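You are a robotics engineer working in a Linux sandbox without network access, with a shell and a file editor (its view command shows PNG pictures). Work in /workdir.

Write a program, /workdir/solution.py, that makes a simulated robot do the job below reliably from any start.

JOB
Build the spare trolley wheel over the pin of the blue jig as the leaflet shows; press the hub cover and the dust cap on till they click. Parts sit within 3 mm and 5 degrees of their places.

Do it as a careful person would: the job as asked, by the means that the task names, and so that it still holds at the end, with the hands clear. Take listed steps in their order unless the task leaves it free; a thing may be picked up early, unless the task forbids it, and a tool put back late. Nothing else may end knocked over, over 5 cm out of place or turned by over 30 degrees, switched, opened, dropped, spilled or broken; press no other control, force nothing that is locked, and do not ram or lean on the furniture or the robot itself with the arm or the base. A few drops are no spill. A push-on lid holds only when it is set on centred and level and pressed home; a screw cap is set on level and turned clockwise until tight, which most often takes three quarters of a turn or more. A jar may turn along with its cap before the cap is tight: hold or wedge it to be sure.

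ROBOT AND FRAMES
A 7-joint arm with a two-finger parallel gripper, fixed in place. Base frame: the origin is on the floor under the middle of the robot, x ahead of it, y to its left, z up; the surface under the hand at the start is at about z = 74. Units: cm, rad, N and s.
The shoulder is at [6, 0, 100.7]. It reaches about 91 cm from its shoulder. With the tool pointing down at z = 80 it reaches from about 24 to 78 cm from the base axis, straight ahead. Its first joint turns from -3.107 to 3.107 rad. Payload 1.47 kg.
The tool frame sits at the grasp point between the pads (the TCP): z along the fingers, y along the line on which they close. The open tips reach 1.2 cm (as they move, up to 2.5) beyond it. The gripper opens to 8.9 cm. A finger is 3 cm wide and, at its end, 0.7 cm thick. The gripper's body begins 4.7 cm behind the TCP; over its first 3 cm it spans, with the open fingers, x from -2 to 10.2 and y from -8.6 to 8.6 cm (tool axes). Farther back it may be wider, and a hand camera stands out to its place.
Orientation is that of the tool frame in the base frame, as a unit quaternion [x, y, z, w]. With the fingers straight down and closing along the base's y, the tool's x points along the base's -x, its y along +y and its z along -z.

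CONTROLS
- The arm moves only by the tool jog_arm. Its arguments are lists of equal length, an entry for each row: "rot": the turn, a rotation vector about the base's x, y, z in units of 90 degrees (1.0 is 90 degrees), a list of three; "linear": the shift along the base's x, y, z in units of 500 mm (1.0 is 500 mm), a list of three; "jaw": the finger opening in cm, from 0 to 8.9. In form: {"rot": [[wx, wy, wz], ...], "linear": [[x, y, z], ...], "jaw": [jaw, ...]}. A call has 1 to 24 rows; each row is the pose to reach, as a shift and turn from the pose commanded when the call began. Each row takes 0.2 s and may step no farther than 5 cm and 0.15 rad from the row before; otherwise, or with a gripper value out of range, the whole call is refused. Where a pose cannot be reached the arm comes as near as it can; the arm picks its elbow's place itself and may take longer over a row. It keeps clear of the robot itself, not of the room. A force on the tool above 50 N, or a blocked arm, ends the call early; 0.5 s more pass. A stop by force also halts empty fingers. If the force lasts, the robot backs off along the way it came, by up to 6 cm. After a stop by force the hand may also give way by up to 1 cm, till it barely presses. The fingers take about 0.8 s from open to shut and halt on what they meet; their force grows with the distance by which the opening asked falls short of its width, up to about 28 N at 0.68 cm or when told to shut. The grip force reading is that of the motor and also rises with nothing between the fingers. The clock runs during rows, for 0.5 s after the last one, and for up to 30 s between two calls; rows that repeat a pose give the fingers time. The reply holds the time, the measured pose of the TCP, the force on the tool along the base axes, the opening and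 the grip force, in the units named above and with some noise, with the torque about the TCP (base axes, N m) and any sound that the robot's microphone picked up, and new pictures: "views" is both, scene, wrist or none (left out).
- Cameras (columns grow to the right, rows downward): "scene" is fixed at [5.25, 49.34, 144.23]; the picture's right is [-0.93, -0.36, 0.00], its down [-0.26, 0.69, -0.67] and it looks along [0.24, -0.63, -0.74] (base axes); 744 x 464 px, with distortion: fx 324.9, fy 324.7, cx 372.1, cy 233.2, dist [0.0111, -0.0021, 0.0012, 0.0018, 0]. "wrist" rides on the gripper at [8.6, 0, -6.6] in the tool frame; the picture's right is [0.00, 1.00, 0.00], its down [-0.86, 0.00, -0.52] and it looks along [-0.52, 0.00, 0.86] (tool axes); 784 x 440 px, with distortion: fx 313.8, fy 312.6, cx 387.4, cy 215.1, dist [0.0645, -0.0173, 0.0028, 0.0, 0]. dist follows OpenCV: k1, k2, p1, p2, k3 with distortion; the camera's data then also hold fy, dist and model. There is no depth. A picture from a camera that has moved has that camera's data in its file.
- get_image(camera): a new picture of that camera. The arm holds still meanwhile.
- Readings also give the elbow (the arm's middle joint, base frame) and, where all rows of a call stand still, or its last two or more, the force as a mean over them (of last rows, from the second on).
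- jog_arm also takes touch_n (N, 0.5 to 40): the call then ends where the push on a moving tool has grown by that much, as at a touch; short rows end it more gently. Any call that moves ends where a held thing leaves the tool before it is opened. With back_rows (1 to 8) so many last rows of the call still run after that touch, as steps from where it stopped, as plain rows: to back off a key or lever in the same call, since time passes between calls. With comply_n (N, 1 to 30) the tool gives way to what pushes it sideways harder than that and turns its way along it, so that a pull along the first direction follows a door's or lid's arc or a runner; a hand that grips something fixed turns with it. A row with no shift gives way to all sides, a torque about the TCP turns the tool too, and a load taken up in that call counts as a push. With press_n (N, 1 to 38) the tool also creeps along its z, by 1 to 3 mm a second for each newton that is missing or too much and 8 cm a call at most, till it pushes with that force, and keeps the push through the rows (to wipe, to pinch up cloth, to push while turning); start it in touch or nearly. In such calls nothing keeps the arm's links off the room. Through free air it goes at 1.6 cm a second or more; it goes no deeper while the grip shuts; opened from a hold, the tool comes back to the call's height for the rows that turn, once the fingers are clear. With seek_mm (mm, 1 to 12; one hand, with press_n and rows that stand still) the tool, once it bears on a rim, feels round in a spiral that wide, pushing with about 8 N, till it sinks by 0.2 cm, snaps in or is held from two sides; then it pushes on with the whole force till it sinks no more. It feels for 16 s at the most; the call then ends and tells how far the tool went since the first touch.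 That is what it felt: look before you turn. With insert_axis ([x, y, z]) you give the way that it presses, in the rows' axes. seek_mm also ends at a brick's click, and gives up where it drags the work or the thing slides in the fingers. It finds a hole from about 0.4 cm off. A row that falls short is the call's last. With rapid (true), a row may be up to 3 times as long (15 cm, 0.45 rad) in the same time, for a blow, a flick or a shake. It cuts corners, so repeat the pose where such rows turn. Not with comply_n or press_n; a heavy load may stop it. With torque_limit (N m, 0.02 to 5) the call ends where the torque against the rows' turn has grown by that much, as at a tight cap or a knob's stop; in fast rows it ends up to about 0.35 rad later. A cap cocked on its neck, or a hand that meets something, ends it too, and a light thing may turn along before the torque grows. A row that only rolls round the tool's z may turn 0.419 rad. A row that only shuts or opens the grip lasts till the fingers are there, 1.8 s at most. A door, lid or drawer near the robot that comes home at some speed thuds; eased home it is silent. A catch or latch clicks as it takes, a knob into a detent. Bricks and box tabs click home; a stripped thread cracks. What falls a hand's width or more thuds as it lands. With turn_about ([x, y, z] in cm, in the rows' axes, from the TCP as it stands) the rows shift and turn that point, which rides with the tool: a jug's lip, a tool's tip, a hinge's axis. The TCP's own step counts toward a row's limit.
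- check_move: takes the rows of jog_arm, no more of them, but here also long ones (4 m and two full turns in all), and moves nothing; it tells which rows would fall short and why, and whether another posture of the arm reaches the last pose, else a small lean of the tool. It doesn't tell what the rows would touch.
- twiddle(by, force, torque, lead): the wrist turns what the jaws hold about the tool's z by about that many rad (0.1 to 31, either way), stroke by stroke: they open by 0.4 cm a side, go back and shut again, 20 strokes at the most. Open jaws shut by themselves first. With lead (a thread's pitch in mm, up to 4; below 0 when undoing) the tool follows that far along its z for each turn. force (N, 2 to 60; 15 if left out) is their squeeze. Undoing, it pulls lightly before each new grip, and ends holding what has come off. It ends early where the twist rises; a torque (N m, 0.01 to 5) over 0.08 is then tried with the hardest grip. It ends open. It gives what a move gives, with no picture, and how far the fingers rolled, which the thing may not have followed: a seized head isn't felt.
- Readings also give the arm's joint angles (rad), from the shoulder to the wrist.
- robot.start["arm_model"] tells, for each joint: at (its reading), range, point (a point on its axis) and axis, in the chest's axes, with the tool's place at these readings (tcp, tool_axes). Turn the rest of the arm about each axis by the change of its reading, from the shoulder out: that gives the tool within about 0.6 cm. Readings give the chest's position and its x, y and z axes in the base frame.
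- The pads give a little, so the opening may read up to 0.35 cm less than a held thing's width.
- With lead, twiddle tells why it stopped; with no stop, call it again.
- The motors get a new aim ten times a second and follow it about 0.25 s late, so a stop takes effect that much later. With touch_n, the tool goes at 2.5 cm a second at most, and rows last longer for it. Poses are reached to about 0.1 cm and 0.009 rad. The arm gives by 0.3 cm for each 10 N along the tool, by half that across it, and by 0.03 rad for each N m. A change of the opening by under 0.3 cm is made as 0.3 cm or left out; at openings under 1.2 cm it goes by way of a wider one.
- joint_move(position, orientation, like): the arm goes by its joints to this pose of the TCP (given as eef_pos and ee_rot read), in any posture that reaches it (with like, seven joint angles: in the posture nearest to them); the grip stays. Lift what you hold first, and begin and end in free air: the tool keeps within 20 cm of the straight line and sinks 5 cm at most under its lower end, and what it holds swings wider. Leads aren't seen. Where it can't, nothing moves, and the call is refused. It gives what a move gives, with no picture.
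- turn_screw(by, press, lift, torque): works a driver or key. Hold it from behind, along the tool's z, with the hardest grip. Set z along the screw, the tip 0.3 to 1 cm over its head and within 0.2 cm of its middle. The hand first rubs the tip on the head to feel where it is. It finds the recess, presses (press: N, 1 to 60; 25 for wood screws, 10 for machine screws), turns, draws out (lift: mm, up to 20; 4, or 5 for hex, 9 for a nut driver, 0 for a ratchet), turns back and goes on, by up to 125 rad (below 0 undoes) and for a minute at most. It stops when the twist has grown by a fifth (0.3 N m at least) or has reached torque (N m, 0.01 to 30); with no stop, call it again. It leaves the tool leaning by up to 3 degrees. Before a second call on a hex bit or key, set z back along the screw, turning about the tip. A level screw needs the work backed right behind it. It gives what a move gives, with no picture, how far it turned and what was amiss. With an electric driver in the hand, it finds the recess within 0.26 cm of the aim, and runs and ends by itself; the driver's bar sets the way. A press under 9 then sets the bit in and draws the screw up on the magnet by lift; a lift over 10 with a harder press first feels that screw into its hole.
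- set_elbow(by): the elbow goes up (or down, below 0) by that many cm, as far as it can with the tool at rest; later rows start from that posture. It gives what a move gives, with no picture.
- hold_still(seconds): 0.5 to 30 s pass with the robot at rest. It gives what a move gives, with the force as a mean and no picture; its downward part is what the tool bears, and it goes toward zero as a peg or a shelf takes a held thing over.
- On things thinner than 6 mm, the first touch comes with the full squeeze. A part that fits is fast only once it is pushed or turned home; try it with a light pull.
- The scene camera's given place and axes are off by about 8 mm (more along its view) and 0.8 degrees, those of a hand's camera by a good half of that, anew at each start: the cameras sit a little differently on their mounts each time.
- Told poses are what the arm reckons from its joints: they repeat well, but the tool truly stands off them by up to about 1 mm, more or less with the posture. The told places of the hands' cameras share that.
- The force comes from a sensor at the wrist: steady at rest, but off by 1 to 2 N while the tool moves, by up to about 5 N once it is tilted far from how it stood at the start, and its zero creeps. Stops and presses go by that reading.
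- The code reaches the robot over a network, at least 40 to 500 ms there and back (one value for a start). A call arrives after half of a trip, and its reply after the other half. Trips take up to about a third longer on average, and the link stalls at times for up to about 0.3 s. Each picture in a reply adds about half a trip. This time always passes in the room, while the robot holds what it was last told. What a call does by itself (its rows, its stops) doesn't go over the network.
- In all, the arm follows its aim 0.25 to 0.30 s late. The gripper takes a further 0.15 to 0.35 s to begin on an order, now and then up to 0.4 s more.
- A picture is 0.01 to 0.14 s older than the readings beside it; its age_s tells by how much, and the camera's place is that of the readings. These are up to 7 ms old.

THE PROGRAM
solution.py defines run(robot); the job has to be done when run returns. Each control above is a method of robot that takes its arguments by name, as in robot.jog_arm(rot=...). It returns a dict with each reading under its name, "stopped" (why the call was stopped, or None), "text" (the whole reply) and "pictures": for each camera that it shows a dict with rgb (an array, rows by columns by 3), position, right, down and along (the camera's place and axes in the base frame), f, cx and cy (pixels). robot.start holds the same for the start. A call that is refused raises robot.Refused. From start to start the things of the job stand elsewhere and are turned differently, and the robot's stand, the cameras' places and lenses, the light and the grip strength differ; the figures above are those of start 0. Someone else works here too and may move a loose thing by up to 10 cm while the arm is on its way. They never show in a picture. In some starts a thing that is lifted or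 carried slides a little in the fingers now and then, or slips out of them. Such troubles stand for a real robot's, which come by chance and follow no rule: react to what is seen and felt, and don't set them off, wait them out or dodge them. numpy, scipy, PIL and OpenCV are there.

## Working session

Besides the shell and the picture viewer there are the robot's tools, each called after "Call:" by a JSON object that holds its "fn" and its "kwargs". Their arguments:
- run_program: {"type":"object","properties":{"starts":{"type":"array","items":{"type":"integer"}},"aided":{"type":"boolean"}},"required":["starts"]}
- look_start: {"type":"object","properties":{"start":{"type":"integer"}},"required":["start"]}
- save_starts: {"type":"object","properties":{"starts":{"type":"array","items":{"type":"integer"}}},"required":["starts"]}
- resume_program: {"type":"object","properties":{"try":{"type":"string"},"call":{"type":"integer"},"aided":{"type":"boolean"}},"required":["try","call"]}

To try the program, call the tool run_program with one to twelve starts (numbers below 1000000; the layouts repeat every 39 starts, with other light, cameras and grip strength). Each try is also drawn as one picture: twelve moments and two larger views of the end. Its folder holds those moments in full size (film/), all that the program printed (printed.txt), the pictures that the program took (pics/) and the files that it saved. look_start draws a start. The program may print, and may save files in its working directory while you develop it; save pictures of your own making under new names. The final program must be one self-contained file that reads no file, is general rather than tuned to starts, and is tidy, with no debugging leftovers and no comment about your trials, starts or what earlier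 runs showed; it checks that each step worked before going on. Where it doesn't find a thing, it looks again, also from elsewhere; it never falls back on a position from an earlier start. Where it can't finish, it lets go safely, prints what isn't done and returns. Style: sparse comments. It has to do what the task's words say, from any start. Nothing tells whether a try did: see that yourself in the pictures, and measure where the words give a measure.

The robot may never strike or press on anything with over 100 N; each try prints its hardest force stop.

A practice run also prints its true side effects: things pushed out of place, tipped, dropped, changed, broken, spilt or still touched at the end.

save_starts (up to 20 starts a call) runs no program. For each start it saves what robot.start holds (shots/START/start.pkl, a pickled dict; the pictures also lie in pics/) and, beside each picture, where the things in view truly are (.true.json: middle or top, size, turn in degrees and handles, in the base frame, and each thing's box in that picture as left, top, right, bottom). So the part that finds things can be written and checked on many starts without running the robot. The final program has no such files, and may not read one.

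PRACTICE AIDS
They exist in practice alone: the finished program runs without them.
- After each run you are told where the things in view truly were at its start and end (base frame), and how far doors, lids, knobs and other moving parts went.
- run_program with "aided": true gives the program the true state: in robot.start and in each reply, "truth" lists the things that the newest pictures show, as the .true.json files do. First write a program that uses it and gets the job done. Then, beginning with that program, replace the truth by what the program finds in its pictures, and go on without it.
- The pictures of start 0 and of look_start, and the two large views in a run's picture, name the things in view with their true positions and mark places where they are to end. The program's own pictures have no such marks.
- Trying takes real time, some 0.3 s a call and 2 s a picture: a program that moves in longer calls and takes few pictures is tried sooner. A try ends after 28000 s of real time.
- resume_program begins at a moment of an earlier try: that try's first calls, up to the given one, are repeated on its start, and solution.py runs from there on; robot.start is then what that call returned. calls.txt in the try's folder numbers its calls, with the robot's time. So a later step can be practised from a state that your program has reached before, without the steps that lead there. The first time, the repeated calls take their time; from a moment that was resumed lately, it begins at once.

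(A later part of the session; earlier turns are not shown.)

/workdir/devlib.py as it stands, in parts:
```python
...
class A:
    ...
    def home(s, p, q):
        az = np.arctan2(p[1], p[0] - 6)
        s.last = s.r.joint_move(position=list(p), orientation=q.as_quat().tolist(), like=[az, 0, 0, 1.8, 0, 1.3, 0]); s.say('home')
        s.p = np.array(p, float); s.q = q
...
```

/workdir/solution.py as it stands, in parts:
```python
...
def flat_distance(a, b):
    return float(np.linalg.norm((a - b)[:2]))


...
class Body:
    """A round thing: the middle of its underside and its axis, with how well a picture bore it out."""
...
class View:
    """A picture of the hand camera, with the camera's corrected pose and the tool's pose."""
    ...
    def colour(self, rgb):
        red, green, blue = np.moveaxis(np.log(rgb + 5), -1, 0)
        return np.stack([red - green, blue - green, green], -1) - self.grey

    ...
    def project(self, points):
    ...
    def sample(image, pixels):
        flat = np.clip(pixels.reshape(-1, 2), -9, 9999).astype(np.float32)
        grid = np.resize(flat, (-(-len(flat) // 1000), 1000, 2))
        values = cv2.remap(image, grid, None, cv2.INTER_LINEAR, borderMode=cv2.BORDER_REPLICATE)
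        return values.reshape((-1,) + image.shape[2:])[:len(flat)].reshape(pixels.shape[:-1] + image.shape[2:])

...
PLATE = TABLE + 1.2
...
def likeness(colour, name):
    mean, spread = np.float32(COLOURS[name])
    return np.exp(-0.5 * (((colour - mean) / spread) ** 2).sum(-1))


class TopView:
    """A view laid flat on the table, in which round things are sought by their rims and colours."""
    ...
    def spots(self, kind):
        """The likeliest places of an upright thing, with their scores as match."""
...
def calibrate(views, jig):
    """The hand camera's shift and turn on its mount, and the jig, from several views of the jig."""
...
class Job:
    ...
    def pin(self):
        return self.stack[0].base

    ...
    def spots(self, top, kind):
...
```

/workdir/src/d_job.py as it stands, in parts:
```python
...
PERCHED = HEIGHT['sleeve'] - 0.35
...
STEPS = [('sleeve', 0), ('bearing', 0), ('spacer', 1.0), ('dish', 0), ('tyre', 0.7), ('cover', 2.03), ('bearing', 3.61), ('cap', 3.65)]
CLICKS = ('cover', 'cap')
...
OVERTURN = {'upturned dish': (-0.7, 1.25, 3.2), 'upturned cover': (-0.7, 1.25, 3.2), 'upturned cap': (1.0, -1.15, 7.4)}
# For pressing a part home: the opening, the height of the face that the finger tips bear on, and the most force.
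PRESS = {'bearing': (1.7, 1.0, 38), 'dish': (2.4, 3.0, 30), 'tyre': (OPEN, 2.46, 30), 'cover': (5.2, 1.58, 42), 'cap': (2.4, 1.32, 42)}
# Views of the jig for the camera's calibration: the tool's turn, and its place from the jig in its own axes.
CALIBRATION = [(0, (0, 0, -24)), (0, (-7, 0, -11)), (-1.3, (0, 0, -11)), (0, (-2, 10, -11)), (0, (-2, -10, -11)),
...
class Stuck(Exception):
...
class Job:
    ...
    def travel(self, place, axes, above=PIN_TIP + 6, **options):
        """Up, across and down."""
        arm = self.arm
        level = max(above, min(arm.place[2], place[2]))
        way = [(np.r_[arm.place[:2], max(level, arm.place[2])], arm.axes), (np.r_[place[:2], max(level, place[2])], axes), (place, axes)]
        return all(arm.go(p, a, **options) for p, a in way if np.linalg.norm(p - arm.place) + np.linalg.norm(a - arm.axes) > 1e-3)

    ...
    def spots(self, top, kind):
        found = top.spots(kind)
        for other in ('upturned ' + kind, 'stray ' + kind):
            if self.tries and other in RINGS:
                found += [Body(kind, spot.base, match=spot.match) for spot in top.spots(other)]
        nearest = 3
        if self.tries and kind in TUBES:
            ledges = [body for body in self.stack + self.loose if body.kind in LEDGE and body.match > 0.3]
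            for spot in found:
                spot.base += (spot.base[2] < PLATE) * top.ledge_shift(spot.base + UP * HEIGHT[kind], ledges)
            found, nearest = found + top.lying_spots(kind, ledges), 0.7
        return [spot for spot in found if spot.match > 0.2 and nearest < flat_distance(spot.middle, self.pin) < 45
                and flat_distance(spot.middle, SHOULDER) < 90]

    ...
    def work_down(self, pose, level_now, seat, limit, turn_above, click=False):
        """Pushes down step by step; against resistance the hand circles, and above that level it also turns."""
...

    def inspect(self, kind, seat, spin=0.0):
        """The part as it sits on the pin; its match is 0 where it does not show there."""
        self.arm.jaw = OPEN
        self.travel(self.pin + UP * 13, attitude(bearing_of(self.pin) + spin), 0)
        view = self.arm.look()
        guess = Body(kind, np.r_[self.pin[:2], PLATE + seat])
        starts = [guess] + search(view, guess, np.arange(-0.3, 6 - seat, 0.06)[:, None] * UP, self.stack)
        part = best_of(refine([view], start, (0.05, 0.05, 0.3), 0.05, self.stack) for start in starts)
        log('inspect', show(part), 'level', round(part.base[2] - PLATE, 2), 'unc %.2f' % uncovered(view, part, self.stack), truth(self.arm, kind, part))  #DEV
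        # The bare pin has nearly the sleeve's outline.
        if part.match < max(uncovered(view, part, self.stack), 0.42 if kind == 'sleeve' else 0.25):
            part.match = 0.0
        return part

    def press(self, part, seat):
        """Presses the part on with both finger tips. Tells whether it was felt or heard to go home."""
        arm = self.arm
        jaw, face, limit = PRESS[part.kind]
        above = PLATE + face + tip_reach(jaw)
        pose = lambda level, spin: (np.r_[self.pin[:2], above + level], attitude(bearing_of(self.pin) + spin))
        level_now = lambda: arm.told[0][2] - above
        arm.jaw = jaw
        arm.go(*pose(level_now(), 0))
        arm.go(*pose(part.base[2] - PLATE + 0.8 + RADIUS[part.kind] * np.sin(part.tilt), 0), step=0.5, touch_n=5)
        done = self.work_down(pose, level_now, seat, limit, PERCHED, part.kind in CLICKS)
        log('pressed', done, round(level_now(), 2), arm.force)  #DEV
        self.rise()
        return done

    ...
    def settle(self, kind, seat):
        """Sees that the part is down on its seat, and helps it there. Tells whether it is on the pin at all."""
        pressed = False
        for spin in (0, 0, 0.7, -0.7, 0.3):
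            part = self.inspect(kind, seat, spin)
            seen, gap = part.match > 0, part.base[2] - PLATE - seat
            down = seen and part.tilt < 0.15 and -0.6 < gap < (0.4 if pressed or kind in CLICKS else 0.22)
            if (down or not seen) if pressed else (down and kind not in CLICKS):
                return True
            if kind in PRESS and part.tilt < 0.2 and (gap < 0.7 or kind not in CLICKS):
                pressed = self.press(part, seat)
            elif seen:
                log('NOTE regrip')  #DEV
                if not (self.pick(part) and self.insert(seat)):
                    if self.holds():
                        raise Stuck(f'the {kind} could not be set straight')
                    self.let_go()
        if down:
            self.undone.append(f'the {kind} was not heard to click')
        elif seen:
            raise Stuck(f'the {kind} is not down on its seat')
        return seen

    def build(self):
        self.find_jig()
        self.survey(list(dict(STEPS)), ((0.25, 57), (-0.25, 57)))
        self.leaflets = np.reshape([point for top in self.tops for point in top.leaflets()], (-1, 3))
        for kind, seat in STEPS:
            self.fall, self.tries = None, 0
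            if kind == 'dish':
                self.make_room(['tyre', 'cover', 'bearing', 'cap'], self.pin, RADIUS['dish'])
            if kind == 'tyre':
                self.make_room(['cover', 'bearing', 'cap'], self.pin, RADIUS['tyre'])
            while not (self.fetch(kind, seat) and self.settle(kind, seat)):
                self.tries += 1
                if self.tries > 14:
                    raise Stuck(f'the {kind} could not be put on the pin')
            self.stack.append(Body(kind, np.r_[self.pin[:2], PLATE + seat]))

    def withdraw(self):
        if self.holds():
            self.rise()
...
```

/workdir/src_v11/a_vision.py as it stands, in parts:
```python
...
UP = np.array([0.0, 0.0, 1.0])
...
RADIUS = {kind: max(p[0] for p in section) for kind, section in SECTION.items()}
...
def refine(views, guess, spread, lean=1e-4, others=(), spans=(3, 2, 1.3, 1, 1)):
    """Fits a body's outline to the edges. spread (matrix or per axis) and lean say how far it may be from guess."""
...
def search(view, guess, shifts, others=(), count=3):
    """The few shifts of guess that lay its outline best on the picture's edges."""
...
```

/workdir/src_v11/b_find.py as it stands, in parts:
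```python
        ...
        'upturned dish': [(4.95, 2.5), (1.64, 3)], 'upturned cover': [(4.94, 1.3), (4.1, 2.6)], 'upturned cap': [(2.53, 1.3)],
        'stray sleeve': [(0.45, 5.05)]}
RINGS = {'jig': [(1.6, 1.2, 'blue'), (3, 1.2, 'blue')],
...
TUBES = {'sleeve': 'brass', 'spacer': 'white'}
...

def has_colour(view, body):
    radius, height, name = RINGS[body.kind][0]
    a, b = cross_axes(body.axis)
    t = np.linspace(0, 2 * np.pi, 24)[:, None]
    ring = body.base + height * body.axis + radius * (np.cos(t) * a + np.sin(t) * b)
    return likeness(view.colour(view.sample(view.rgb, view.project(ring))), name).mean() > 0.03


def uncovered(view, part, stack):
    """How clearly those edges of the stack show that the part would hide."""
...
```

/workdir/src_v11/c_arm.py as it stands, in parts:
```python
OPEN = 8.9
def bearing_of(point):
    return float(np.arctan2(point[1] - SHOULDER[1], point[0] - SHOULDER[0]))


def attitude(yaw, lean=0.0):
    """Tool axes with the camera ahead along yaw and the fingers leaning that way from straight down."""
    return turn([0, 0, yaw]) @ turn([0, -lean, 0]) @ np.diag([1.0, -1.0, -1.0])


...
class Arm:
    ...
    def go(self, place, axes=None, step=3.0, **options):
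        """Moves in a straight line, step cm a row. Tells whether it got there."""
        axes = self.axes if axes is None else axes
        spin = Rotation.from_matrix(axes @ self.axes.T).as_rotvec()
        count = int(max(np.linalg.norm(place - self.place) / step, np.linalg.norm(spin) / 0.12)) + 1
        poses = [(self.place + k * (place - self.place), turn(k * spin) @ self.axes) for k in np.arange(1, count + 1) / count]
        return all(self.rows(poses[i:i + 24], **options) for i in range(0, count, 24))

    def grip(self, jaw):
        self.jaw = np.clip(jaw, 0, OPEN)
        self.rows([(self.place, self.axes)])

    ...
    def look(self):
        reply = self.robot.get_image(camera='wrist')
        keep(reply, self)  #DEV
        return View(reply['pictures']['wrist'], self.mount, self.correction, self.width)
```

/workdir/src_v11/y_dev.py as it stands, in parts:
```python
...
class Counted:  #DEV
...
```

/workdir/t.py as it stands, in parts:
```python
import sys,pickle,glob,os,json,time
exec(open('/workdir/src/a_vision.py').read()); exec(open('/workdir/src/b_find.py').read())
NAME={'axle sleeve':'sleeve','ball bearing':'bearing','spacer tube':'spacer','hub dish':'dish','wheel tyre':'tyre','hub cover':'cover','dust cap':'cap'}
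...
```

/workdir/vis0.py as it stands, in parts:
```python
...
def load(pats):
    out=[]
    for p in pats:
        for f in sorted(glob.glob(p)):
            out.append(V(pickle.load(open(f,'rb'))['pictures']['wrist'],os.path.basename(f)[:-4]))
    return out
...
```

```bash
cd /workdir && cat > /tmp/chk/sheet.py <<'E'
import glob, cv2, numpy as np, os, sys
run, out = sys.argv[1], sys.argv[2]
a = int(sys.argv[3]) if len(sys.argv)>3 else 10
b = int(sys.argv[4]) if len(sys.argv)>4 else 999
n = int(sys.argv[5]) if len(sys.argv)>5 else 7
W = int(sys.argv[6]) if len(sys.argv)>6 else 1960
fs=sorted(glob.glob(f'/workdir/runs/{run}/pics/*_wrist.png'))[a:b]
w=W//n; h=w*440//784
tiles=[]
for f in fs:
    im=cv2.resize(cv2.imread(f),(w,h),interpolation=cv2.INTER_AREA)
    cv2.putText(im,os.path.basename(f)[:3],(3,16),0,0.55,(0,0,255),2)
    tiles.append(im)
while len(tiles)%n: tiles.append(np.zeros_like(tiles[0]))
cv2.imwrite(out,np.vstack([np.hstack(tiles[i:i+n]) for i in range(0,len(tiles),n)]))
E
python3 /tmp/chk/sheet.py 050_start418 /tmp/chk/s418.png 12 21 3 1800; sed -n 26,66p runs/050_start418/calls.txt | tr '\n' ';'; ls; cat build.sh; ls src
```

```text
26 39.9 s jog_arm;27 40.9 s jog_arm;28 41.1 s get_image;29 42.0 s jog_arm;30 44.7 s jog_arm;31 46.0 s jog_arm;32 47.2 s jog_arm;33 48.3 s jog_arm;34 50.5 s jog_arm;35 50.7 s get_image;36 52.1 s jog_arm;37 54.5 s jog_arm;38 60.0 s jog_arm;39 65.6 s jog_arm;40 67.1 s jog_arm;41 68.5 s jog_arm;42 70.0 s jog_arm;43 70.1 s get_image;44 72.3 s jog_arm;45 73.2 s jog_arm;46 73.3 s get_image;47 75.2 s jog_arm;48 76.1 s jog_arm;49 77.5 s jog_arm;50 77.6 s get_image;51 78.6 s jog_arm;52 80.5 s jog_arm;53 81.9 s jog_arm;54 83.2 s jog_arm;55 84.6 s jog_arm;56 86.3 s jog_arm;57 86.4 s get_image;58 87.8 s jog_arm;59 90.2 s jog_arm;60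 91.1 s jog_arm;61 92.0 s jog_arm;62 92.8 s jog_arm;63 94.8 s jog_arm;64 96.3 s jog_arm;65 98.2 s jog_arm;66 99.7 s jog_arm;__pycache__
ba0.py
build.sh
cal0.npy
devlib.py
e1.py
e10.py
e11.py
e12.py
e13.py
e14.py
e15.py
e16.py
e17.py
e18.py
e19.py
e2.py
e20.py
e21.py
e22.py
e23.py
e24.py
e25.py
e26.py
e27.py
e28.py
e29.py
e3.py
e30.py
e31.py
e32.py
e33.py
e34.py
e35.py
e36.py
e37.py
e38.py
e4.py
e40.py
e41.py
e42.py
e43.py
e44.py
e45.py
e5.py
e6.py
e7.py
e8.py
e9.py
ev.py
ev2.py
jigs.py
kin.py
layouts.pkl
lg.sh
nudge.py
pfit.py
pics
pr.py
prof.py
runs
shots
sm.py
sol_v1.py
sol_v2.py
sol_v3.py
sol_v4.py
sol_v6.py
sol_v7.py
sol_v8.py
solution.py
src
src_v10
src_v11
src_v2
src_v4
src_v5
src_v7
src_v9
start0
t.py
tmp
tr.py
vis0.py
x1.py
x10.py
x11.py
x2.py
x3.py
x4.py
x5.py
x6.py
x7.py
x8.py
x9.py
#!/bin/bash
# usage: build.sh [final | extra.py]
cd /workdir
if [ "$1" = final ]; then cat src/[a-x]_*.py | grep -v '#DEV$' > solution.py
else cat src/[a-y]_*.py $1 > solution.py; fi
python -m py_compile solution.py
a_vision.py
b_find.py
c_arm.py
d_job.py
y_dev.py
```

View /tmp/chk/s418.png

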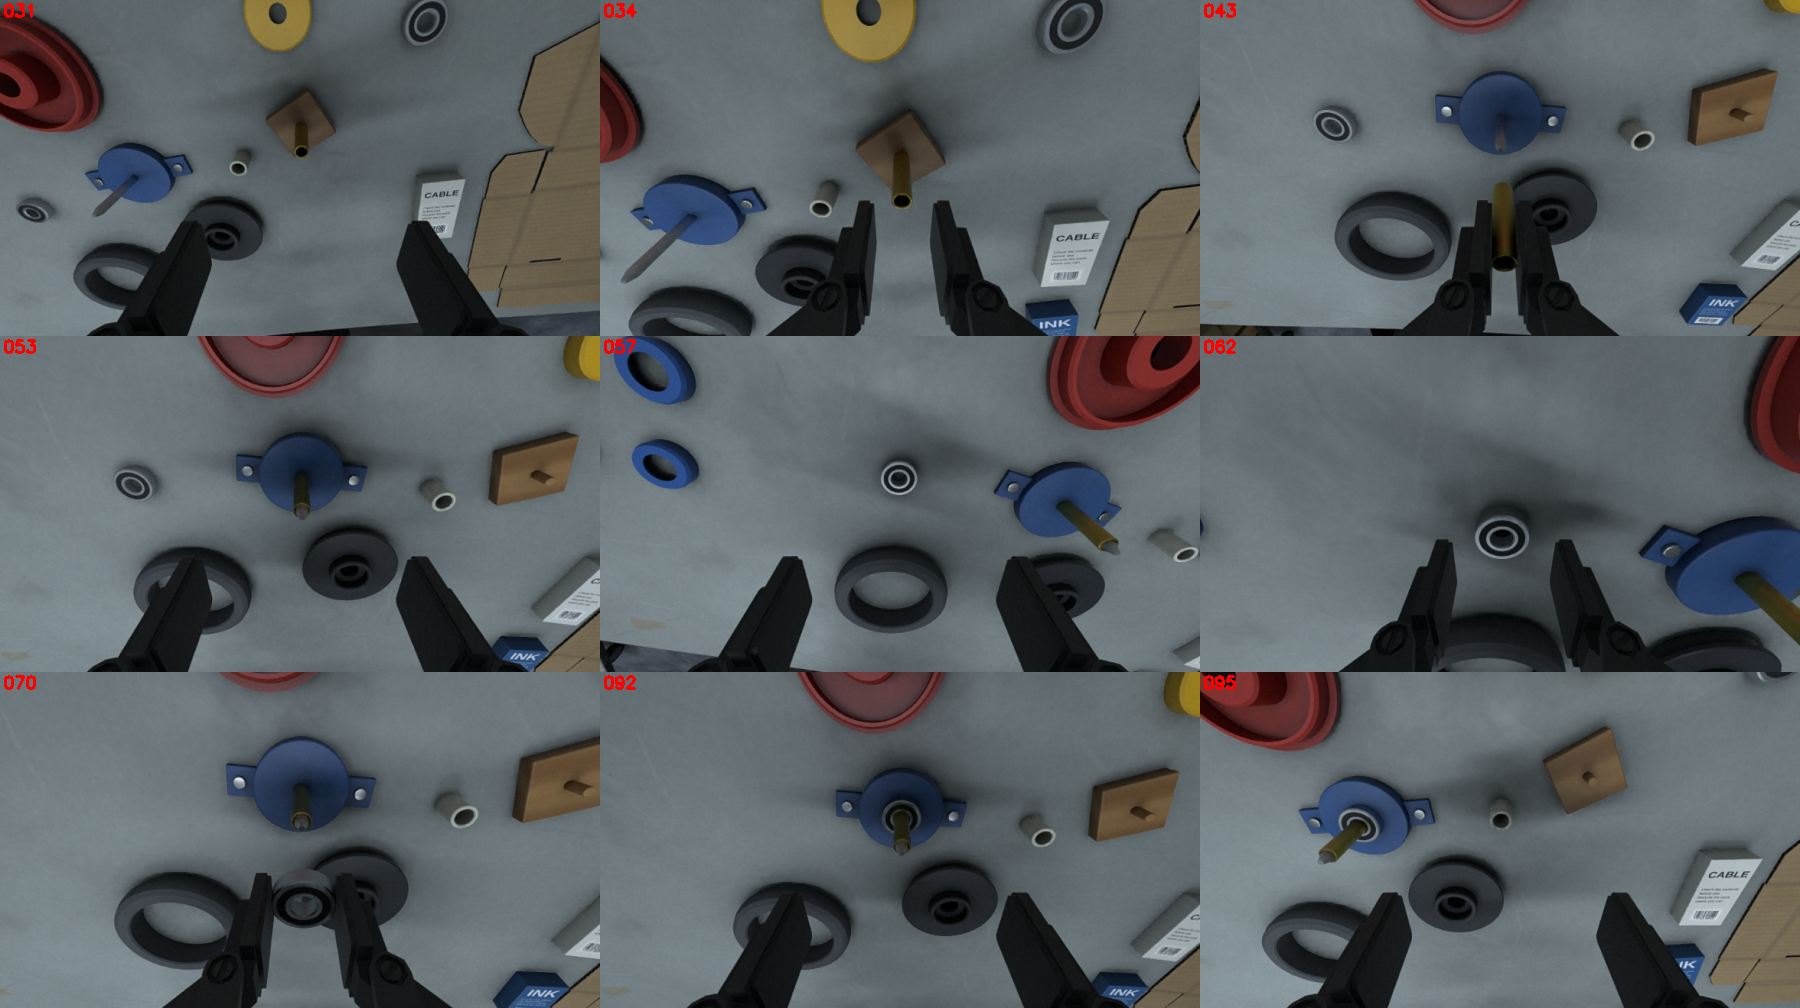

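```bash
cd /workdir && python3 /tmp/chk/sheet.py 050_start418 /tmp/chk/s418b.png 21 99 6 1980; sed -n 76,130p runs/050_start418/calls.txt | tr '\n' ';' | sed 's/ s jog_arm//g'
```

```text
76 121.7 s get_image;77 123.8;78 125.0;79 125.2 s get_image;80 126.2;81 128.6;82 130.1;83 131.3;84 132.6;85 133.3;86 134.5;87 136.5;88 137.3;89 137.5 s get_image;90 141.9;91 142.0 s get_image;92 148.7;93 151.4;94 151.6 s get_image;95 152.6;96 155.8;97 157.3;98 158.7;99 160.1;100 162.2;101 165.8;102 166.0 s get_image;103 167.2;104 169.6;105 170.5;106 171.4;107 176.9;108 178.9;109 180.0 s hold_still;110 181.2;111 182.7;112 184.7;113 186.8;114 188.9;115 190.9;116 193.0;117 195.1;118 197.1;119 198.8;120 200.7;121 204.4;122 204.5 s get_image;123 206.7;124 208.9;125 209.1 s get_image;126 210.1;127 212.5;128 214.0;129 215.3;130 216.3;
```

View /tmp/chk/s418b.png

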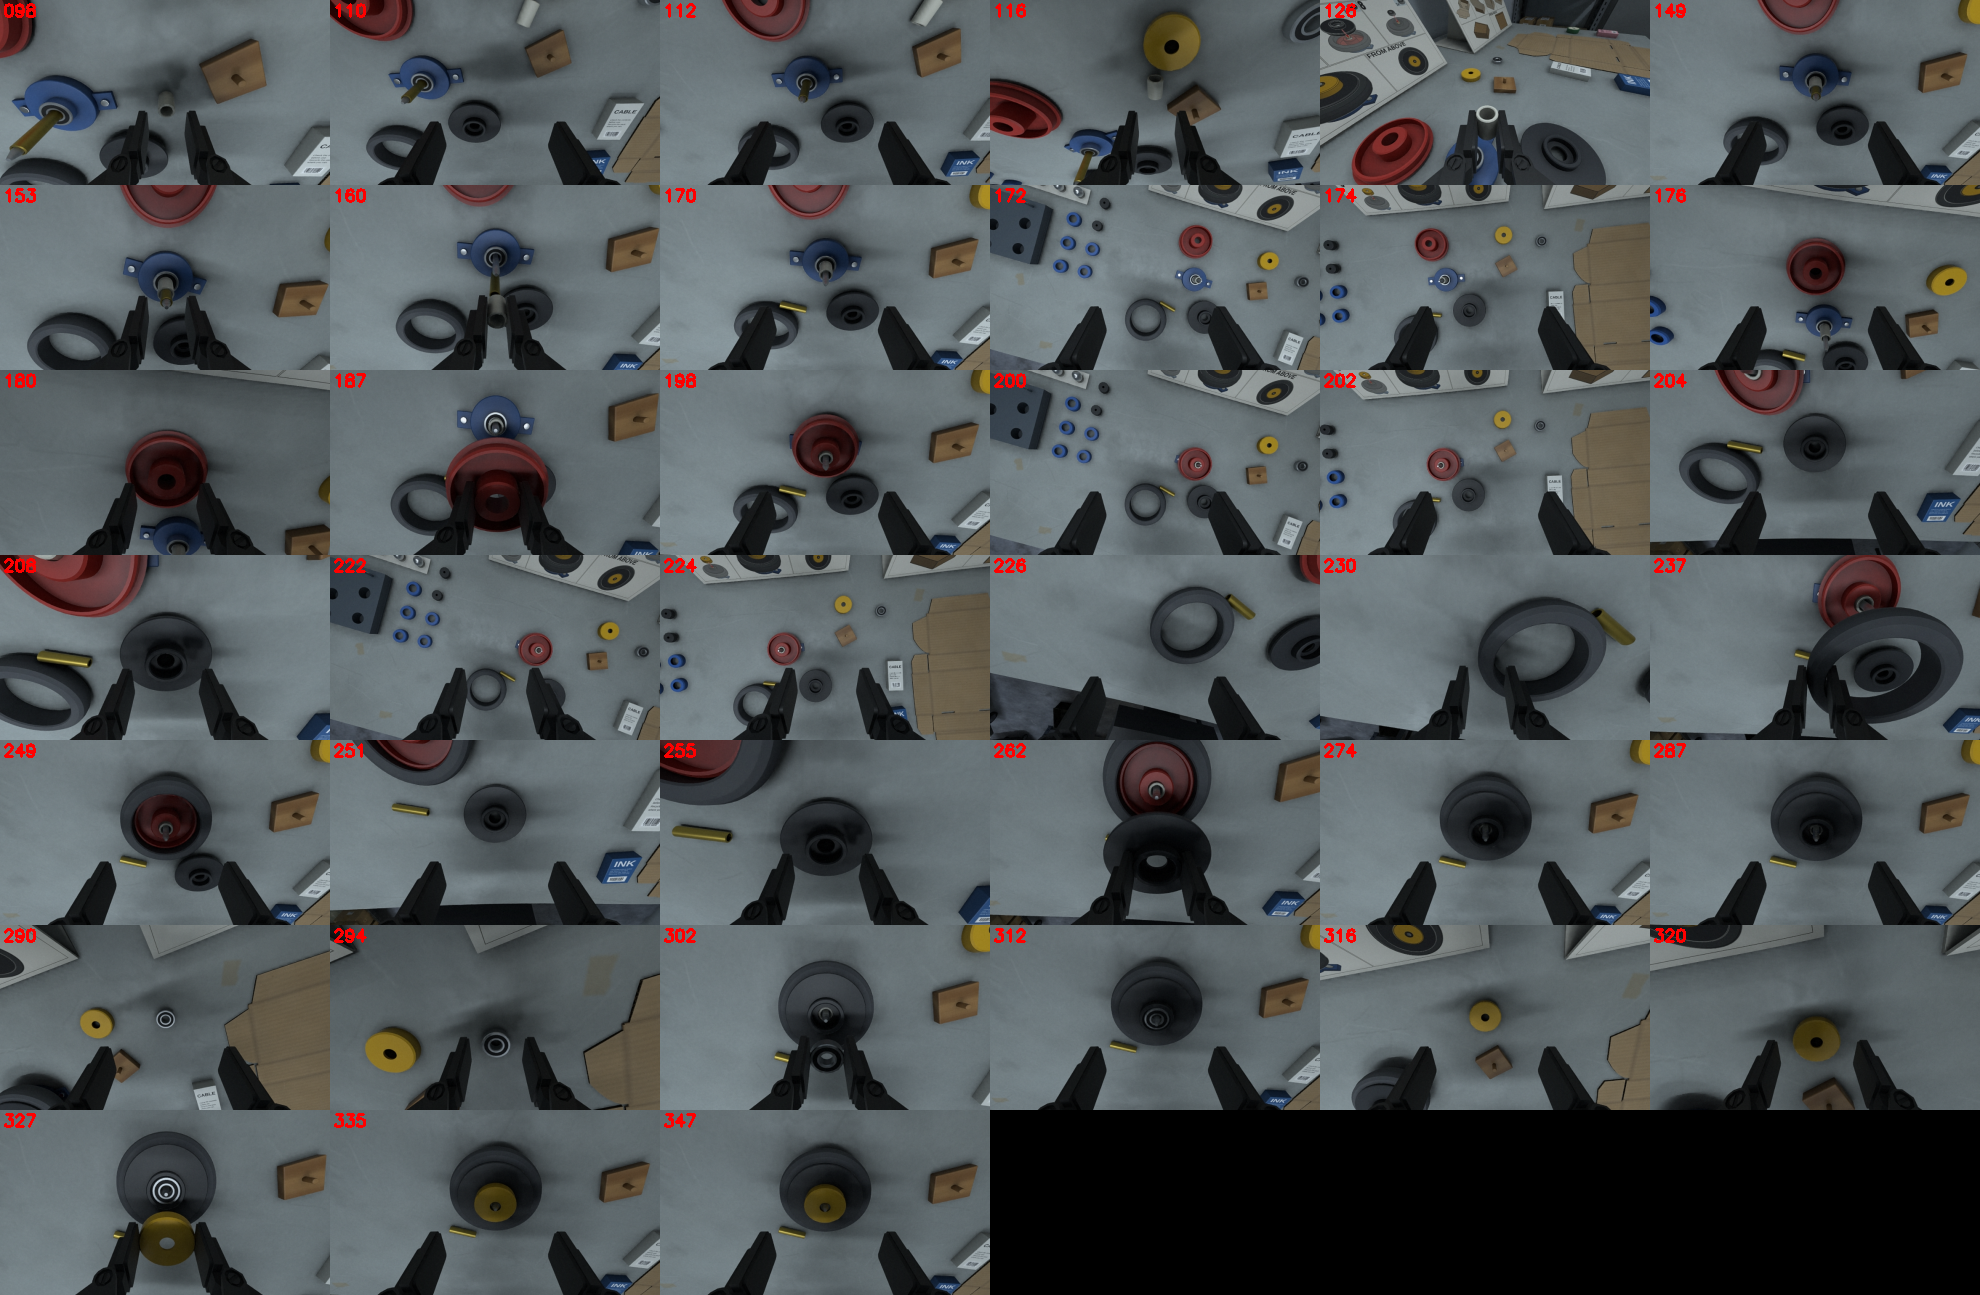

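```bash
cd /workdir && cat src/y_dev.py | head -70; grep -n "DEV" src/d_job.py | head -40; ls tmp | head -40; nproc
```

```text
import pickle  #DEV
np.set_printoptions(precision=2, suppress=True, linewidth=200)  #DEV
LOG = open('log.txt', 'w')  #DEV
SHOTS = [0]  #DEV
def log(*a, **k): print(*a, **k, file=LOG, flush=True)  #DEV
def extra(r): return [l for l in r['text'].split('\n') if not l.startswith(('chest', 'elbow', 'joints allow', 'joint angles', 'ee_rot', 'time', 'eef', 'wrist', 'width', 'grip', 'mean', 'stops so'))]  #DEV
def keep(reply, arm):  #DEV
    d = dict(reply); d['state'] = {k: v for k, v in arm.reply.items() if k != 'pictures'}; d['cal'] = arm.correction; d['mount'] = arm.mount  #DEV
    pickle.dump(d, open('v%03d.pkl' % SHOTS[0], 'wb')); log('  picture', SHOTS[0]); SHOTS[0] += 1; arm.truth = reply.get('truth')  #DEV
def show(b): return f'{b.kind} {b.base} ax {np.degrees(b.axis[:2]).round(1)} m {b.match:.2f}'  #DEV
def truth(arm, kind, near=None):  #DEV
    kind = kind.split()[-1]  #DEV
    t = [(t['centre'], t['tilt'], t['yaw']) for t in arm.truth or [] if t['name'].endswith(kind) or t['name'].startswith(kind)]  #DEV
    return ('TRUE', *(sorted(t, key=lambda t: np.linalg.norm(t[0] - near.middle))[:1] if near else t)) if t else ''  #DEV
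CALLS = [0]  #DEV
class Counted:  #DEV
    def __init__(s, r): s.r = r; s.start = r.start; s.Refused = r.Refused  #DEV
    def __getattr__(s, n):  #DEV
        def f(**k): CALLS[0] += 1; return getattr(s.r, n)(**k)  #DEV
        return f  #DEV
def checkpoint(job):  #DEV
    a = job.arm; P = lambda L: [(b.kind, b.base, b.axis, b.match) for b in L]  #DEV
    pickle.dump(dict(arm={k: v for k, v in a.__dict__.items() if k != 'robot'}, stack=P(job.stack), loose=P(job.loose), leaflets=job.leaflets), open('state%03d.pkl' % CALLS[0], 'wb'))  #DEV
def revive(robot, path):  #DEV
    d = pickle.load(open(path, 'rb')); arm = Arm.__new__(Arm); arm.__dict__.update(d['arm']); arm.robot = Counted(robot); CALLS[0] = int(path[-7:-4])  #DEV
    job = Job.__new__(Job); job.arm = arm; job.stack = [Body(*b) for b in d['stack']]; job.loose = [Body(*b) for b in d['loose']]; job.wedged = False; job.leaflets = d.get('leaflets', np.zeros((0, 3))); job.tops, job.undone, job.held, job.fall, job.spin, job.tries = [], [], None, None, 0.0, 0; return job  #DEV
132:            log('jig', show(jig))  #DEV
141:            log('cal', correction * [1, 1, 1, 100, 100, 100], show(jig))  #DEV
169:        log('loose', *[f'{p.kind} {p.base[:2].round()} {p.match:.2f};' for p in self.loose])  #DEV
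203:            log('close', round(spot.match, 2), show(part))  #DEV
214:            log('fallen', show(found[0]), found[0].middle, round(np.degrees(found[0].tilt)), truth(self.arm, guess.kind, found[0]))  #DEV
223:        log('dropped', show(part), part.middle, round(np.degrees(part.tilt)), truth(self.arm, kind, part))  #DEV
253:        log('hover', show(part), 'lean %.2f' % np.arcsin(axes[2, 0]), truth(arm, part.kind, part))  #DEV
267:            log('NOTE ends')  #DEV
311:        log('sight', show(guess), '|', show(seen), seen.middle, truth(self.arm, seen.kind, seen))  #DEV
367:                        log('NOTE turn', round(level_now(), 2))  #DEV
372:            log('lowered to', round(level_now(), 2))  #DEV
380:                    log('worked to', round(level_now(), 2))  #DEV
398:        log('spot', np.array(min(options)))  #DEV
422:        log('NOTE flip', round(self.lean(), 2), spot)  #DEV
446:            log('NOTE room', near[0].kind)  #DEV
461:        log('inspect', show(part), 'level', round(part.base[2] - PLATE, 2), 'unc %.2f' % uncovered(view, part, self.stack), truth(self.arm, kind, part))  #DEV
478:        log('pressed', done, round(level_now(), 2), arm.force)  #DEV
484:        log('STEP', kind, self.tries); checkpoint(self)  #DEV
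497:            log('NOTE SLIP', self.carried().base)  #DEV
518:                log('NOTE regrip')  #DEV
554:    robot = Counted(robot)  #DEV
a.png
b.png
leaf0.png
leaf1.png
over.png
res.pkl
sc0.png
sc12.png
sc18.png
sc24.png
sc30.png
sc36.png
sc6.png
x.py
yaw.pkl
2
```

```bash
cd /workdir && cat runs/050_start418/pics/149_wrist.json; echo; sed -n 1,40p e45.py
```

```text
{"position": [74.02, 6.7, 93.71], "right": [0.0952, -0.9954, 0.0078], "down": [-0.8564, -0.0779, 0.5104], "along": [-0.5074, -0.0553, -0.8599], "f": 313.8, "cx": 387.4, "cy": 215.1, "fy": 312.6, "dist": [0.0645, -0.0173, 0.0028, 0.0, 0], "model": "radial", "age_s": 0.038}
from e41 import *
num=lambda s:np.array([float(x) for x in s.split()])
def parse(s):
    m=re.match(r'\s*(\w+) \[(.*?)\] ax \[(.*?)\]',s); a=np.radians(num(m.group(3)))
    return Body(m.group(1),num(m.group(2)),[*a,np.sqrt(max(0,1-a@a))])
for R in sorted(glob.glob('runs/0[234]*')):
    if not os.path.exists(R+'/log.txt'): continue
    lines=open(R+'/log.txt').read().split('\n')
    for i,l in enumerate(lines):
        if l.startswith('  picture'): last=int(l.split()[1])
        if l.startswith('sight') and ' Q ' in lines[i-2] and 'TRUE' in l and 'm 0.00 |' in l and l.split()[1] in TUBES:
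            g=parse(l[6:]); v=LV(R+'/v%03d.pkl'%last)
            T=eval(l[l.index("('TRUE'"):])[1]
            old=locate(v,g,0.4,lean=0.02)
            across=v.tool_axes[:,1]
            t0=time.time()
            c=[locate(v,g.turned(across*a,g.middle),0.4,rise=0.1,lean=0.02) for a in (-0.24,-0.16,-0.08,0.08,0.16,0.24)]
            new=best_of(c); t0=time.time()-t0
            h=locate_held(v,g)
            f=lambda b:'m %.2f err %.2f tilt %4.1f'%(b.match,np.linalg.norm((b.middle-T[0])[:2]),np.degrees(b.tilt))
            print(R[5:],g.kind,'true tilt',min(T[1],180-T[1]),'| old',f(old),'| multi',f(new),'| held',f(h))
```

```bash
cd /workdir && cat > e50.py <<'E'
import glob, json, os, pickle, sys
from solution import *
def pic(f):
    d=json.load(open(f[:-4]+'.json')); d['rgb']=cv2.imread(f)[...,::-1].copy()
    for k in ('position','right','down','along'): d[k]=np.array(d[k],float)
    return d
def mount(R):
    p=pic(R+'/pics/000_wrist.png')
    cam=np.array([[0,1,0],[-0.857,0,-0.515],[-0.515,0,0.857]]).T
    return cam, np.array([8.6,0,-6.6])
def setup(R):
    c='/tmp/chk/'+os.path.basename(R)+'.pkl'
    if not os.path.exists(c):
        fs=sorted(glob.glob(R+'/pics/*_wrist.png'))[1:13]; m=mount(R)
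        V=[View(pic(f),m,np.zeros(6),8.9) for f in fs]
        i=[k for k,v in enumerate(V) if v.tool_axes[2,2]<-0.99][0]
        jig=TopView(V[i-1]).spots('jig')[0]
        cor,jig=calibrate(V[i-1:i+7],jig)
        pickle.dump((cor,jig.base),open(c,'wb'))
    cor,b=pickle.load(open(c,'rb'))
    return cor,Body('jig',b)
def inspects(R):
    cor,jig=setup(R); m=mount(R)
    for f in sorted(glob.glob(R+'/pics/*_wrist.png'))[11:]:
        d=json.load(open(f[:-4]+'.json'))
        if abs(d['position'][2]-93.6)<0.3 and abs(np.linalg.norm(np.array(d['position'][:2])-jig.base[:2])-8.6)<0.4 and abs(d['along'][2]+0.857)<0.02:
            v=View(pic(f),m,cor,8.9)
            if flat_distance(v.tool,jig.base)<0.6: yield os.path.basename(f)[:3],v,jig
def brass(view,pin):
    t=np.linspace(0,2*np.pi,24)[:,None]
    ring=np.r_[pin[:2],PLATE+5.05]+0.52*np.c_[np.cos(t),np.sin(t),0*t]
    return view.colour(view.sample(view.rgb,view.project(ring)))
if __name__=='__main__':
    for R in sorted(glob.glob('runs/049*')+glob.glob('runs/050*')):
        print(R[5:],' '.join('%.2f'%likeness(brass(v,j.base),'brass').mean() for n,v,j in inspects(R)),flush=True)
E
python3 e50.py
```

```text
049_start400 0.34 0.27 0.40 0.26 0.34 0.47 0.47 0.44 0.33 0.46 0.53
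049_start401 0.24 0.23 0.23 0.23 0.21 0.25 0.30 0.08 0.32 0.15 0.30
049_start402 0.48 0.47 0.47 0.50 0.54 0.51 0.45 0.26 0.41 0.52 0.53
049_start403 0.39 0.38 0.44 0.46 0.55 0.51 0.53 0.53 0.52 0.62 0.62
049_start404 0.41 0.45 0.36 0.47 0.48 0.47 0.50 0.25 0.48 0.66 0.68
049_start405 0.41 0.43 0.44 0.49 0.54 0.54 0.57 0.01 0.48 0.73 0.71
049_start406 0.41 0.43 0.42 0.46 0.46 0.51 0.50 0.25 0.50 0.60 0.56
049_start407 0.22 0.01 0.30 0.16 0.18 0.31 0.28 0.39 0.32 0.38 0.37
049_start408 0.43 0.43 0.48 0.50 0.55 0.60 0.61 0.34 0.51 0.71 0.63
049_start409 0.41 0.46 0.46 0.38 0.45 0.45 0.45 0.41 0.28 0.41 0.55 0.57
049_start410 0.28 0.26 0.25 0.22 0.21 0.30 0.30 0.13 0.22 0.26 0.29
049_start411 0.39 0.42 0.37 0.34 0.42 0.46 0.51 0.50 0.43 0.60 0.52
050_start412 0.22 0.29 0.28 0.38 0.36 0.43 0.41 0.31 0.28 0.32 0.45
050_start413 0.42 0.39 0.42 0.49 0.49 0.54 0.54 0.28 0.44 0.59 0.64
050_start414 0.44 0.47 0.46 0.32 0.50 0.44 0.50 0.49 0.41 0.55 0.59
050_start415 0.40 0.46 0.45 0.50 0.52 0.52 0.52 0.26 0.49 0.69 0.66
050_start416 0.44 0.46 0.45 0.51 0.55 0.51 0.54 0.34 0.43 0.69 0.65
050_start417 0.41 0.38 0.39 0.48 0.52 0.49 0.50 0.41 0.65 0.61
050_start418 0.19 0.22 0.22 0.02 0.02 0.01 0.00 0.01 0.01 0.04 0.07
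050_start419 0.33 0.02 0.39 0.33 0.37 0.44 0.43 0.46 0.22 0.45 0.59 0.53
050_start420 0.31 0.32 0.36 0.40 0.41 0.44 0.45 0.40 0.49 0.56
050_start421 0.41 0.47 0.49 0.45 0.53 0.55 0.55 0.56 0.01 0.48 0.42 0.54 0.66
050_start422 0.36 0.40 0.36 0.43 0.40 0.38 0.35 0.21 0.38 0.47 0.54
050_start423 0.37 0.37 0.44 0.49 0.46 0.52 0.51 0.20 0.43 0.62 0.61
```

```bash
cd /workdir && python3 - <<'E'
import re
p='src/d_job.py'; s=open(p).read()
def rep(a,b):
    global s
    assert s.count(a)==1,(s.count(a),a)
    s=s.replace(a,b)
rep("""# For pressing a part home: the opening, the height of the face that the finger tips bear on, and the most force.
PRESS = {'bearing': (1.7, 1.0, 38), 'dish': (2.4, 3.0, 30), 'tyre': (OPEN, 2.46, 30), 'cover': (5.2, 1.58, 42), 'cap': (2.4, 1.32, 42)}
""","""# For pressing a part home: the opening, the height on the part at which the finger tips bear, and the most force.
PRESS = {'sleeve': (2.8, 2.6, 15), 'bearing': (1.7, 1.0, 38), 'spacer': (3.4, 1.0, 20), 'dish': (2.4, 3.0, 30),
         'tyre': (OPEN, 2.46, 30), 'cover': (5.2, 1.58, 42), 'cap': (2.4, 1.32, 42)}
""")
rep('''    def inspect(self, kind, seat, spin=0.0):
        """The part as it sits on the pin; its match is 0 where it does not show there."""
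        self.arm.jaw = OPEN
        self.travel(self.pin + UP * 13, attitude(bearing_of(self.pin) + spin), 0)
        view = self.arm.look()
''','''    def look_at_pin(self, spin):
        self.arm.jaw = OPEN
        self.travel(self.pin + UP * 13, attitude(bearing_of(self.pin) + spin), 0)
        return self.arm.look()

    def sleeve_shows(self):
        end = Body('stray sleeve', np.r_[self.pin[:2], PLATE])
        return any(has_colour(self.look_at_pin(spin), end, 0.05) for spin in (0, 0.7, -0.7))

    def inspect(self, kind, seat, spin=0.0):
        """The part as it sits on the pin; its match is 0 where it does not show there."""
        view = self.look_at_pin(spin)
''')
rep('''        """Presses the part on with both finger tips. Tells whether it was felt or heard to go home."""
        arm = self.arm
''','''        """Presses the part on with both finger tips, a tube by its sides. Tells whether it was felt or heard to go home."""
        arm, tube = self.arm, part.kind in TUBES
''')
rep('''        arm.go(*pose(part.base[2] - PLATE + 0.8 + RADIUS[part.kind] * np.sin(part.tilt), 0), step=0.5, touch_n=5)
        done = self.work_down(pose, level_now, seat, limit, PERCHED, part.kind in CLICKS)
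        log('pressed', done, round(level_now(), 2), arm.force)  #DEV
''','''        lead = 0 if tube else 0.8 + RADIUS[part.kind] * np.sin(part.tilt)
        arm.go(*pose(part.base[2] - PLATE + lead, 0), step=0.5, touch_n=5)
        if tube:
            arm.grip(0)
        done = self.work_down(pose, level_now, seat, limit, 0 if tube else PERCHED, part.kind in CLICKS)
        log('pressed', done, round(level_now(), 2), arm.force)  #DEV
        if tube:
            arm.grip(jaw)
''')
rep('''            if kind in PRESS and part.tilt < 0.2 and (gap < 0.7 or kind not in CLICKS):
                pressed''','''            if kind in TUBES:
                # Lifting a tube that is stuck half way would pull out what is inside it.
                started = seen and seat + gap < PERCHED
            else:
                started = part.tilt < 0.2 and (gap < 0.7 or kind not in CLICKS)
            if started:
                pressed''')
rep('''            self.stack.append(Body(kind, np.r_[self.pin[:2], PLATE + seat]))
''','''            self.stack.append(Body(kind, np.r_[self.pin[:2], PLATE + seat]))
            if not self.sleeve_shows():
                raise Stuck('the sleeve is not on the pin')
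''')
s=s.replace("'stray sleeve'","'lone sleeve'").replace("'stray ' + kind","'lone ' + kind")
open(p,'w').write(s)
p='src/b_find.py'; s=open(p).read()
rep("def has_colour(view, body):","def has_colour(view, body, least=0.03):")
rep("name).mean() > 0.03","name).mean() > least")
s=s.replace("'stray sleeve'","'lone sleeve'")
open(p,'w').write(s)
E
grep -n "stray\|lone" src/*.py | cut -c1-150; grep -n DEV src/c_arm.py | cut -c1-220
python3 - <<'E'
import pickle
cor,b=pickle.load(open('/tmp/chk/050_start418.pkl','rb'))
open('/workdir/x12.py','w').write(f'''

def run(robot):
    robot = Counted(robot)
    robot.start = dict(robot.start, pictures=robot.get_image(camera='wrist')['pictures'])
    job = Job(robot); job.arm.swung = True
    job.arm.correction = np.array({cor.tolist()})
    job.stack = [Body('jig', {b.tolist()}, match=1)]
    for kind, seat in STEPS[:2]:
        job.stack.append(Body(kind, np.r_[job.pin[:2], PLATE + seat]))
    print(job.settle(*STEPS[2]), job.sleeve_shows())
''')
E
./build.sh x12.py
```

```text
src/b_find.py:18:        'lone sleeve': [(0.45, 5.05)]}
src/b_find.py:30:         'lone sleeve': [(0.52, 5.05, 'brass'), (0.15, 5.05, 'hole'), (1.2, 5.05, 'table')]}
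src/d_job.py:150:        for other in ('upturned ' + kind, 'lone ' + kind):
src/d_job.py:210:            # From one side alone, a standing tube looks much like a lying one.
src/d_job.py:460:        end = Body('lone sleeve', np.r_[self.pin[:2], PLATE])
39:        log('   ', CALLS[0], reply['time'], self.told[0], 'F', self.force, 'w', self.width, *extra(reply), *(['Q', np.array(reply['joint angles']), reply['elbow']] if self.told[1][2, 2] > -0.6 else []))  #DEV
84:        keep(reply, self)  #DEV
```

Call:
{"fn": "resume_program", "kwargs": {"try": "050_start418", "call": 121, "aided": true}}

```text
start 418: the program ran to its end; ended at 206 s after 4 calls; force stops 0; side effects: none; picture: runs/051_start418/film.png
truly, at the start (base frame, cm): axle sleeve middle [67.7, -12.6, 77.7], turned -67.0 degrees; ball bearing middle [63.2, 20.2, 74.5], turned 47.0 degrees; spacer tube middle [65.1, -5.6, 75.3], turned 35.0 degrees; hub dish middle [76.4, 9.1, 75.5], turned 180.0 degrees; wheel tyre middle [49.6, 16.4, 75.2], turned 151.0 degrees; ball bearing middle [74.0, -23.5, 74.5], turned -171.0 degrees; hub cover middle [55.5, -0.1, 75.3], turned 77.0 degrees; dust cap middle [77.0, -12.6, 74.6], turned 152.0 degrees
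truly, at the end (base frame, cm): axle sleeve middle [65.5, 6.0, 77.7], turned -50.0 degrees; ball bearing middle [65.5, 6.0, 75.7], turned 53.0 degrees; spacer tube middle [65.5, 6.0, 77.5], turned 9.0 degrees; hub dish middle [76.4, 9.1, 75.5], turned 180.0 degrees; wheel tyre middle [49.6, 16.4, 75.2], turned 151.0 degrees; ball bearing middle [74.0, -23.5, 74.5], turned -171.0 degrees; hub cover middle [55.5, -0.1, 75.3], turned 77.0 degrees; dust cap middle [77.0, -12.6, 74.6], turned 152.0 degrees; peg block middle [67.7, -12.6, 75.3], turned -67.0 degrees; wheel leaflet middle [96.4, 6.0, 87.3], turned -90.0 degrees; retaining ring middle [65.2, 38.0, 74.6], turned 90.0 degrees; thumb nut middle [72.2, 38.2, 74.8], turned 90.0 degrees; retaining ring middle [58.0, 38.3, 74.6], turned 90.0 degrees; cable carton middle [54.5, -25.8, 74.8], turned -93.0 degrees; thumb nut middle [79.0, 37.8, 74.8], turned 90.0 degrees; retaining ring middle [64.8, 45.3, 74.6], turned 90.0 degrees
truly, parts that move: flat brown box left back ear turns from 90 (shut) to 0 (open) degrees: 0 at the start, 0 to 0 on the way, 0 at the end; flat brown box left lid wing turns from 90 (shut) to 0 (open) degrees: 0 at the start, 0 to 0 on the way, 0 at the end; flat brown box left side turns from 90 (shut) to 0 (open) degrees: 0 at the start, 0 to 0 on the way, 0 at the end; flat brown box left front ear turns from 90 (shut) to 0 (open) degrees: -0 at the start, -0 to -0 on the way, -0 at the end; flat brown box lid turns from 90 (shut) to 0 (open) degrees: -0 at the start, -0 to -0 on the way, -0 at the end; flat brown box lid flap turns from 90 (shut) to 0 (open) degrees: 0 at the start, 0 to 0 on the way, 0 at the end
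True True
```

```bash
cd /workdir && cat runs/051_start418/log.txt | cut -c1-200; ./build.sh final; cat > e51.py <<'E'
from e50 import *
R='runs/050_start418'
ims=[]
for n,v,jig in inspects(R):
    if n not in ('149','170'): continue
    stack=[jig]+[Body(k,np.r_[jig.base[:2],PLATE+s]) for k,s in STEPS[:2]]
    seat=1.0
    guess=Body('spacer',np.r_[jig.base[:2],PLATE+seat])
    starts=[guess]+search(v,guess,np.arange(-0.3,6-seat,0.06)[:,None]*UP,stack)
    for st in starts:
        p=refine([v],st,(0.05,0.05,0.3),0.05,stack)
        print(n,round(st.base[2]-PLATE,2),round(p.base[2]-PLATE,2),'tilt %.2f m %.2f unc %.2f'%(p.tilt,p.match,uncovered(v,p,stack)))
for f in (R+'/pics/149_wrist.png',sorted(glob.glob('runs/051_start418/pics/*_wrist.png'))[-1],R+'/pics/170_wrist.png'):
    ims.append(cv2.resize(cv2.imread(f)[150:260,345:445],None,fx=5,fy=5,interpolation=cv2.INTER_CUBIC))
cv2.imwrite('/tmp/chk/z.png',np.clip(np.hstack(ims)*1.6,0,255))
E
python3 e51.py
```

```text
    1 204.4 [65.47  5.92 87.04] F [ 0.  -0.3 -0.2] w 8.88
    2 205.4 [65.59  5.83 86.97] F [ 0.   0.3 -0.4] w 8.88
  picture 0
inspect spacer [65.61  5.87 76.39] ax [-2.7  0. ] m 0.62 level 1.19 unc 0.07 ('TRUE', ([65.5, 6.0, 77.5], 0, 9.0))
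  picture 1
149 1.0 1.01 tilt 0.01 m 0.60 unc 0.12
149 0.76 0.78 tilt 0.02 m 0.55 unc 0.14
149 1.12 1.03 tilt 0.01 m 0.60 unc 0.12
149 1.42 1.23 tilt 0.08 m 0.65 unc 0.10
170 1.0 0.99 tilt 0.00 m 0.68 unc 0.19
170 0.76 0.96 tilt 0.01 m 0.67 unc 0.20
170 1.06 1.01 tilt 0.01 m 0.68 unc 0.17
170 1.36 1.38 tilt 0.03 m 0.40 unc 0.10[ WARN:0@1.089] global loadsave.cpp:1063 imwrite_ Unsupported depth image for selected encoder is fallbacked to CV_8U.
```

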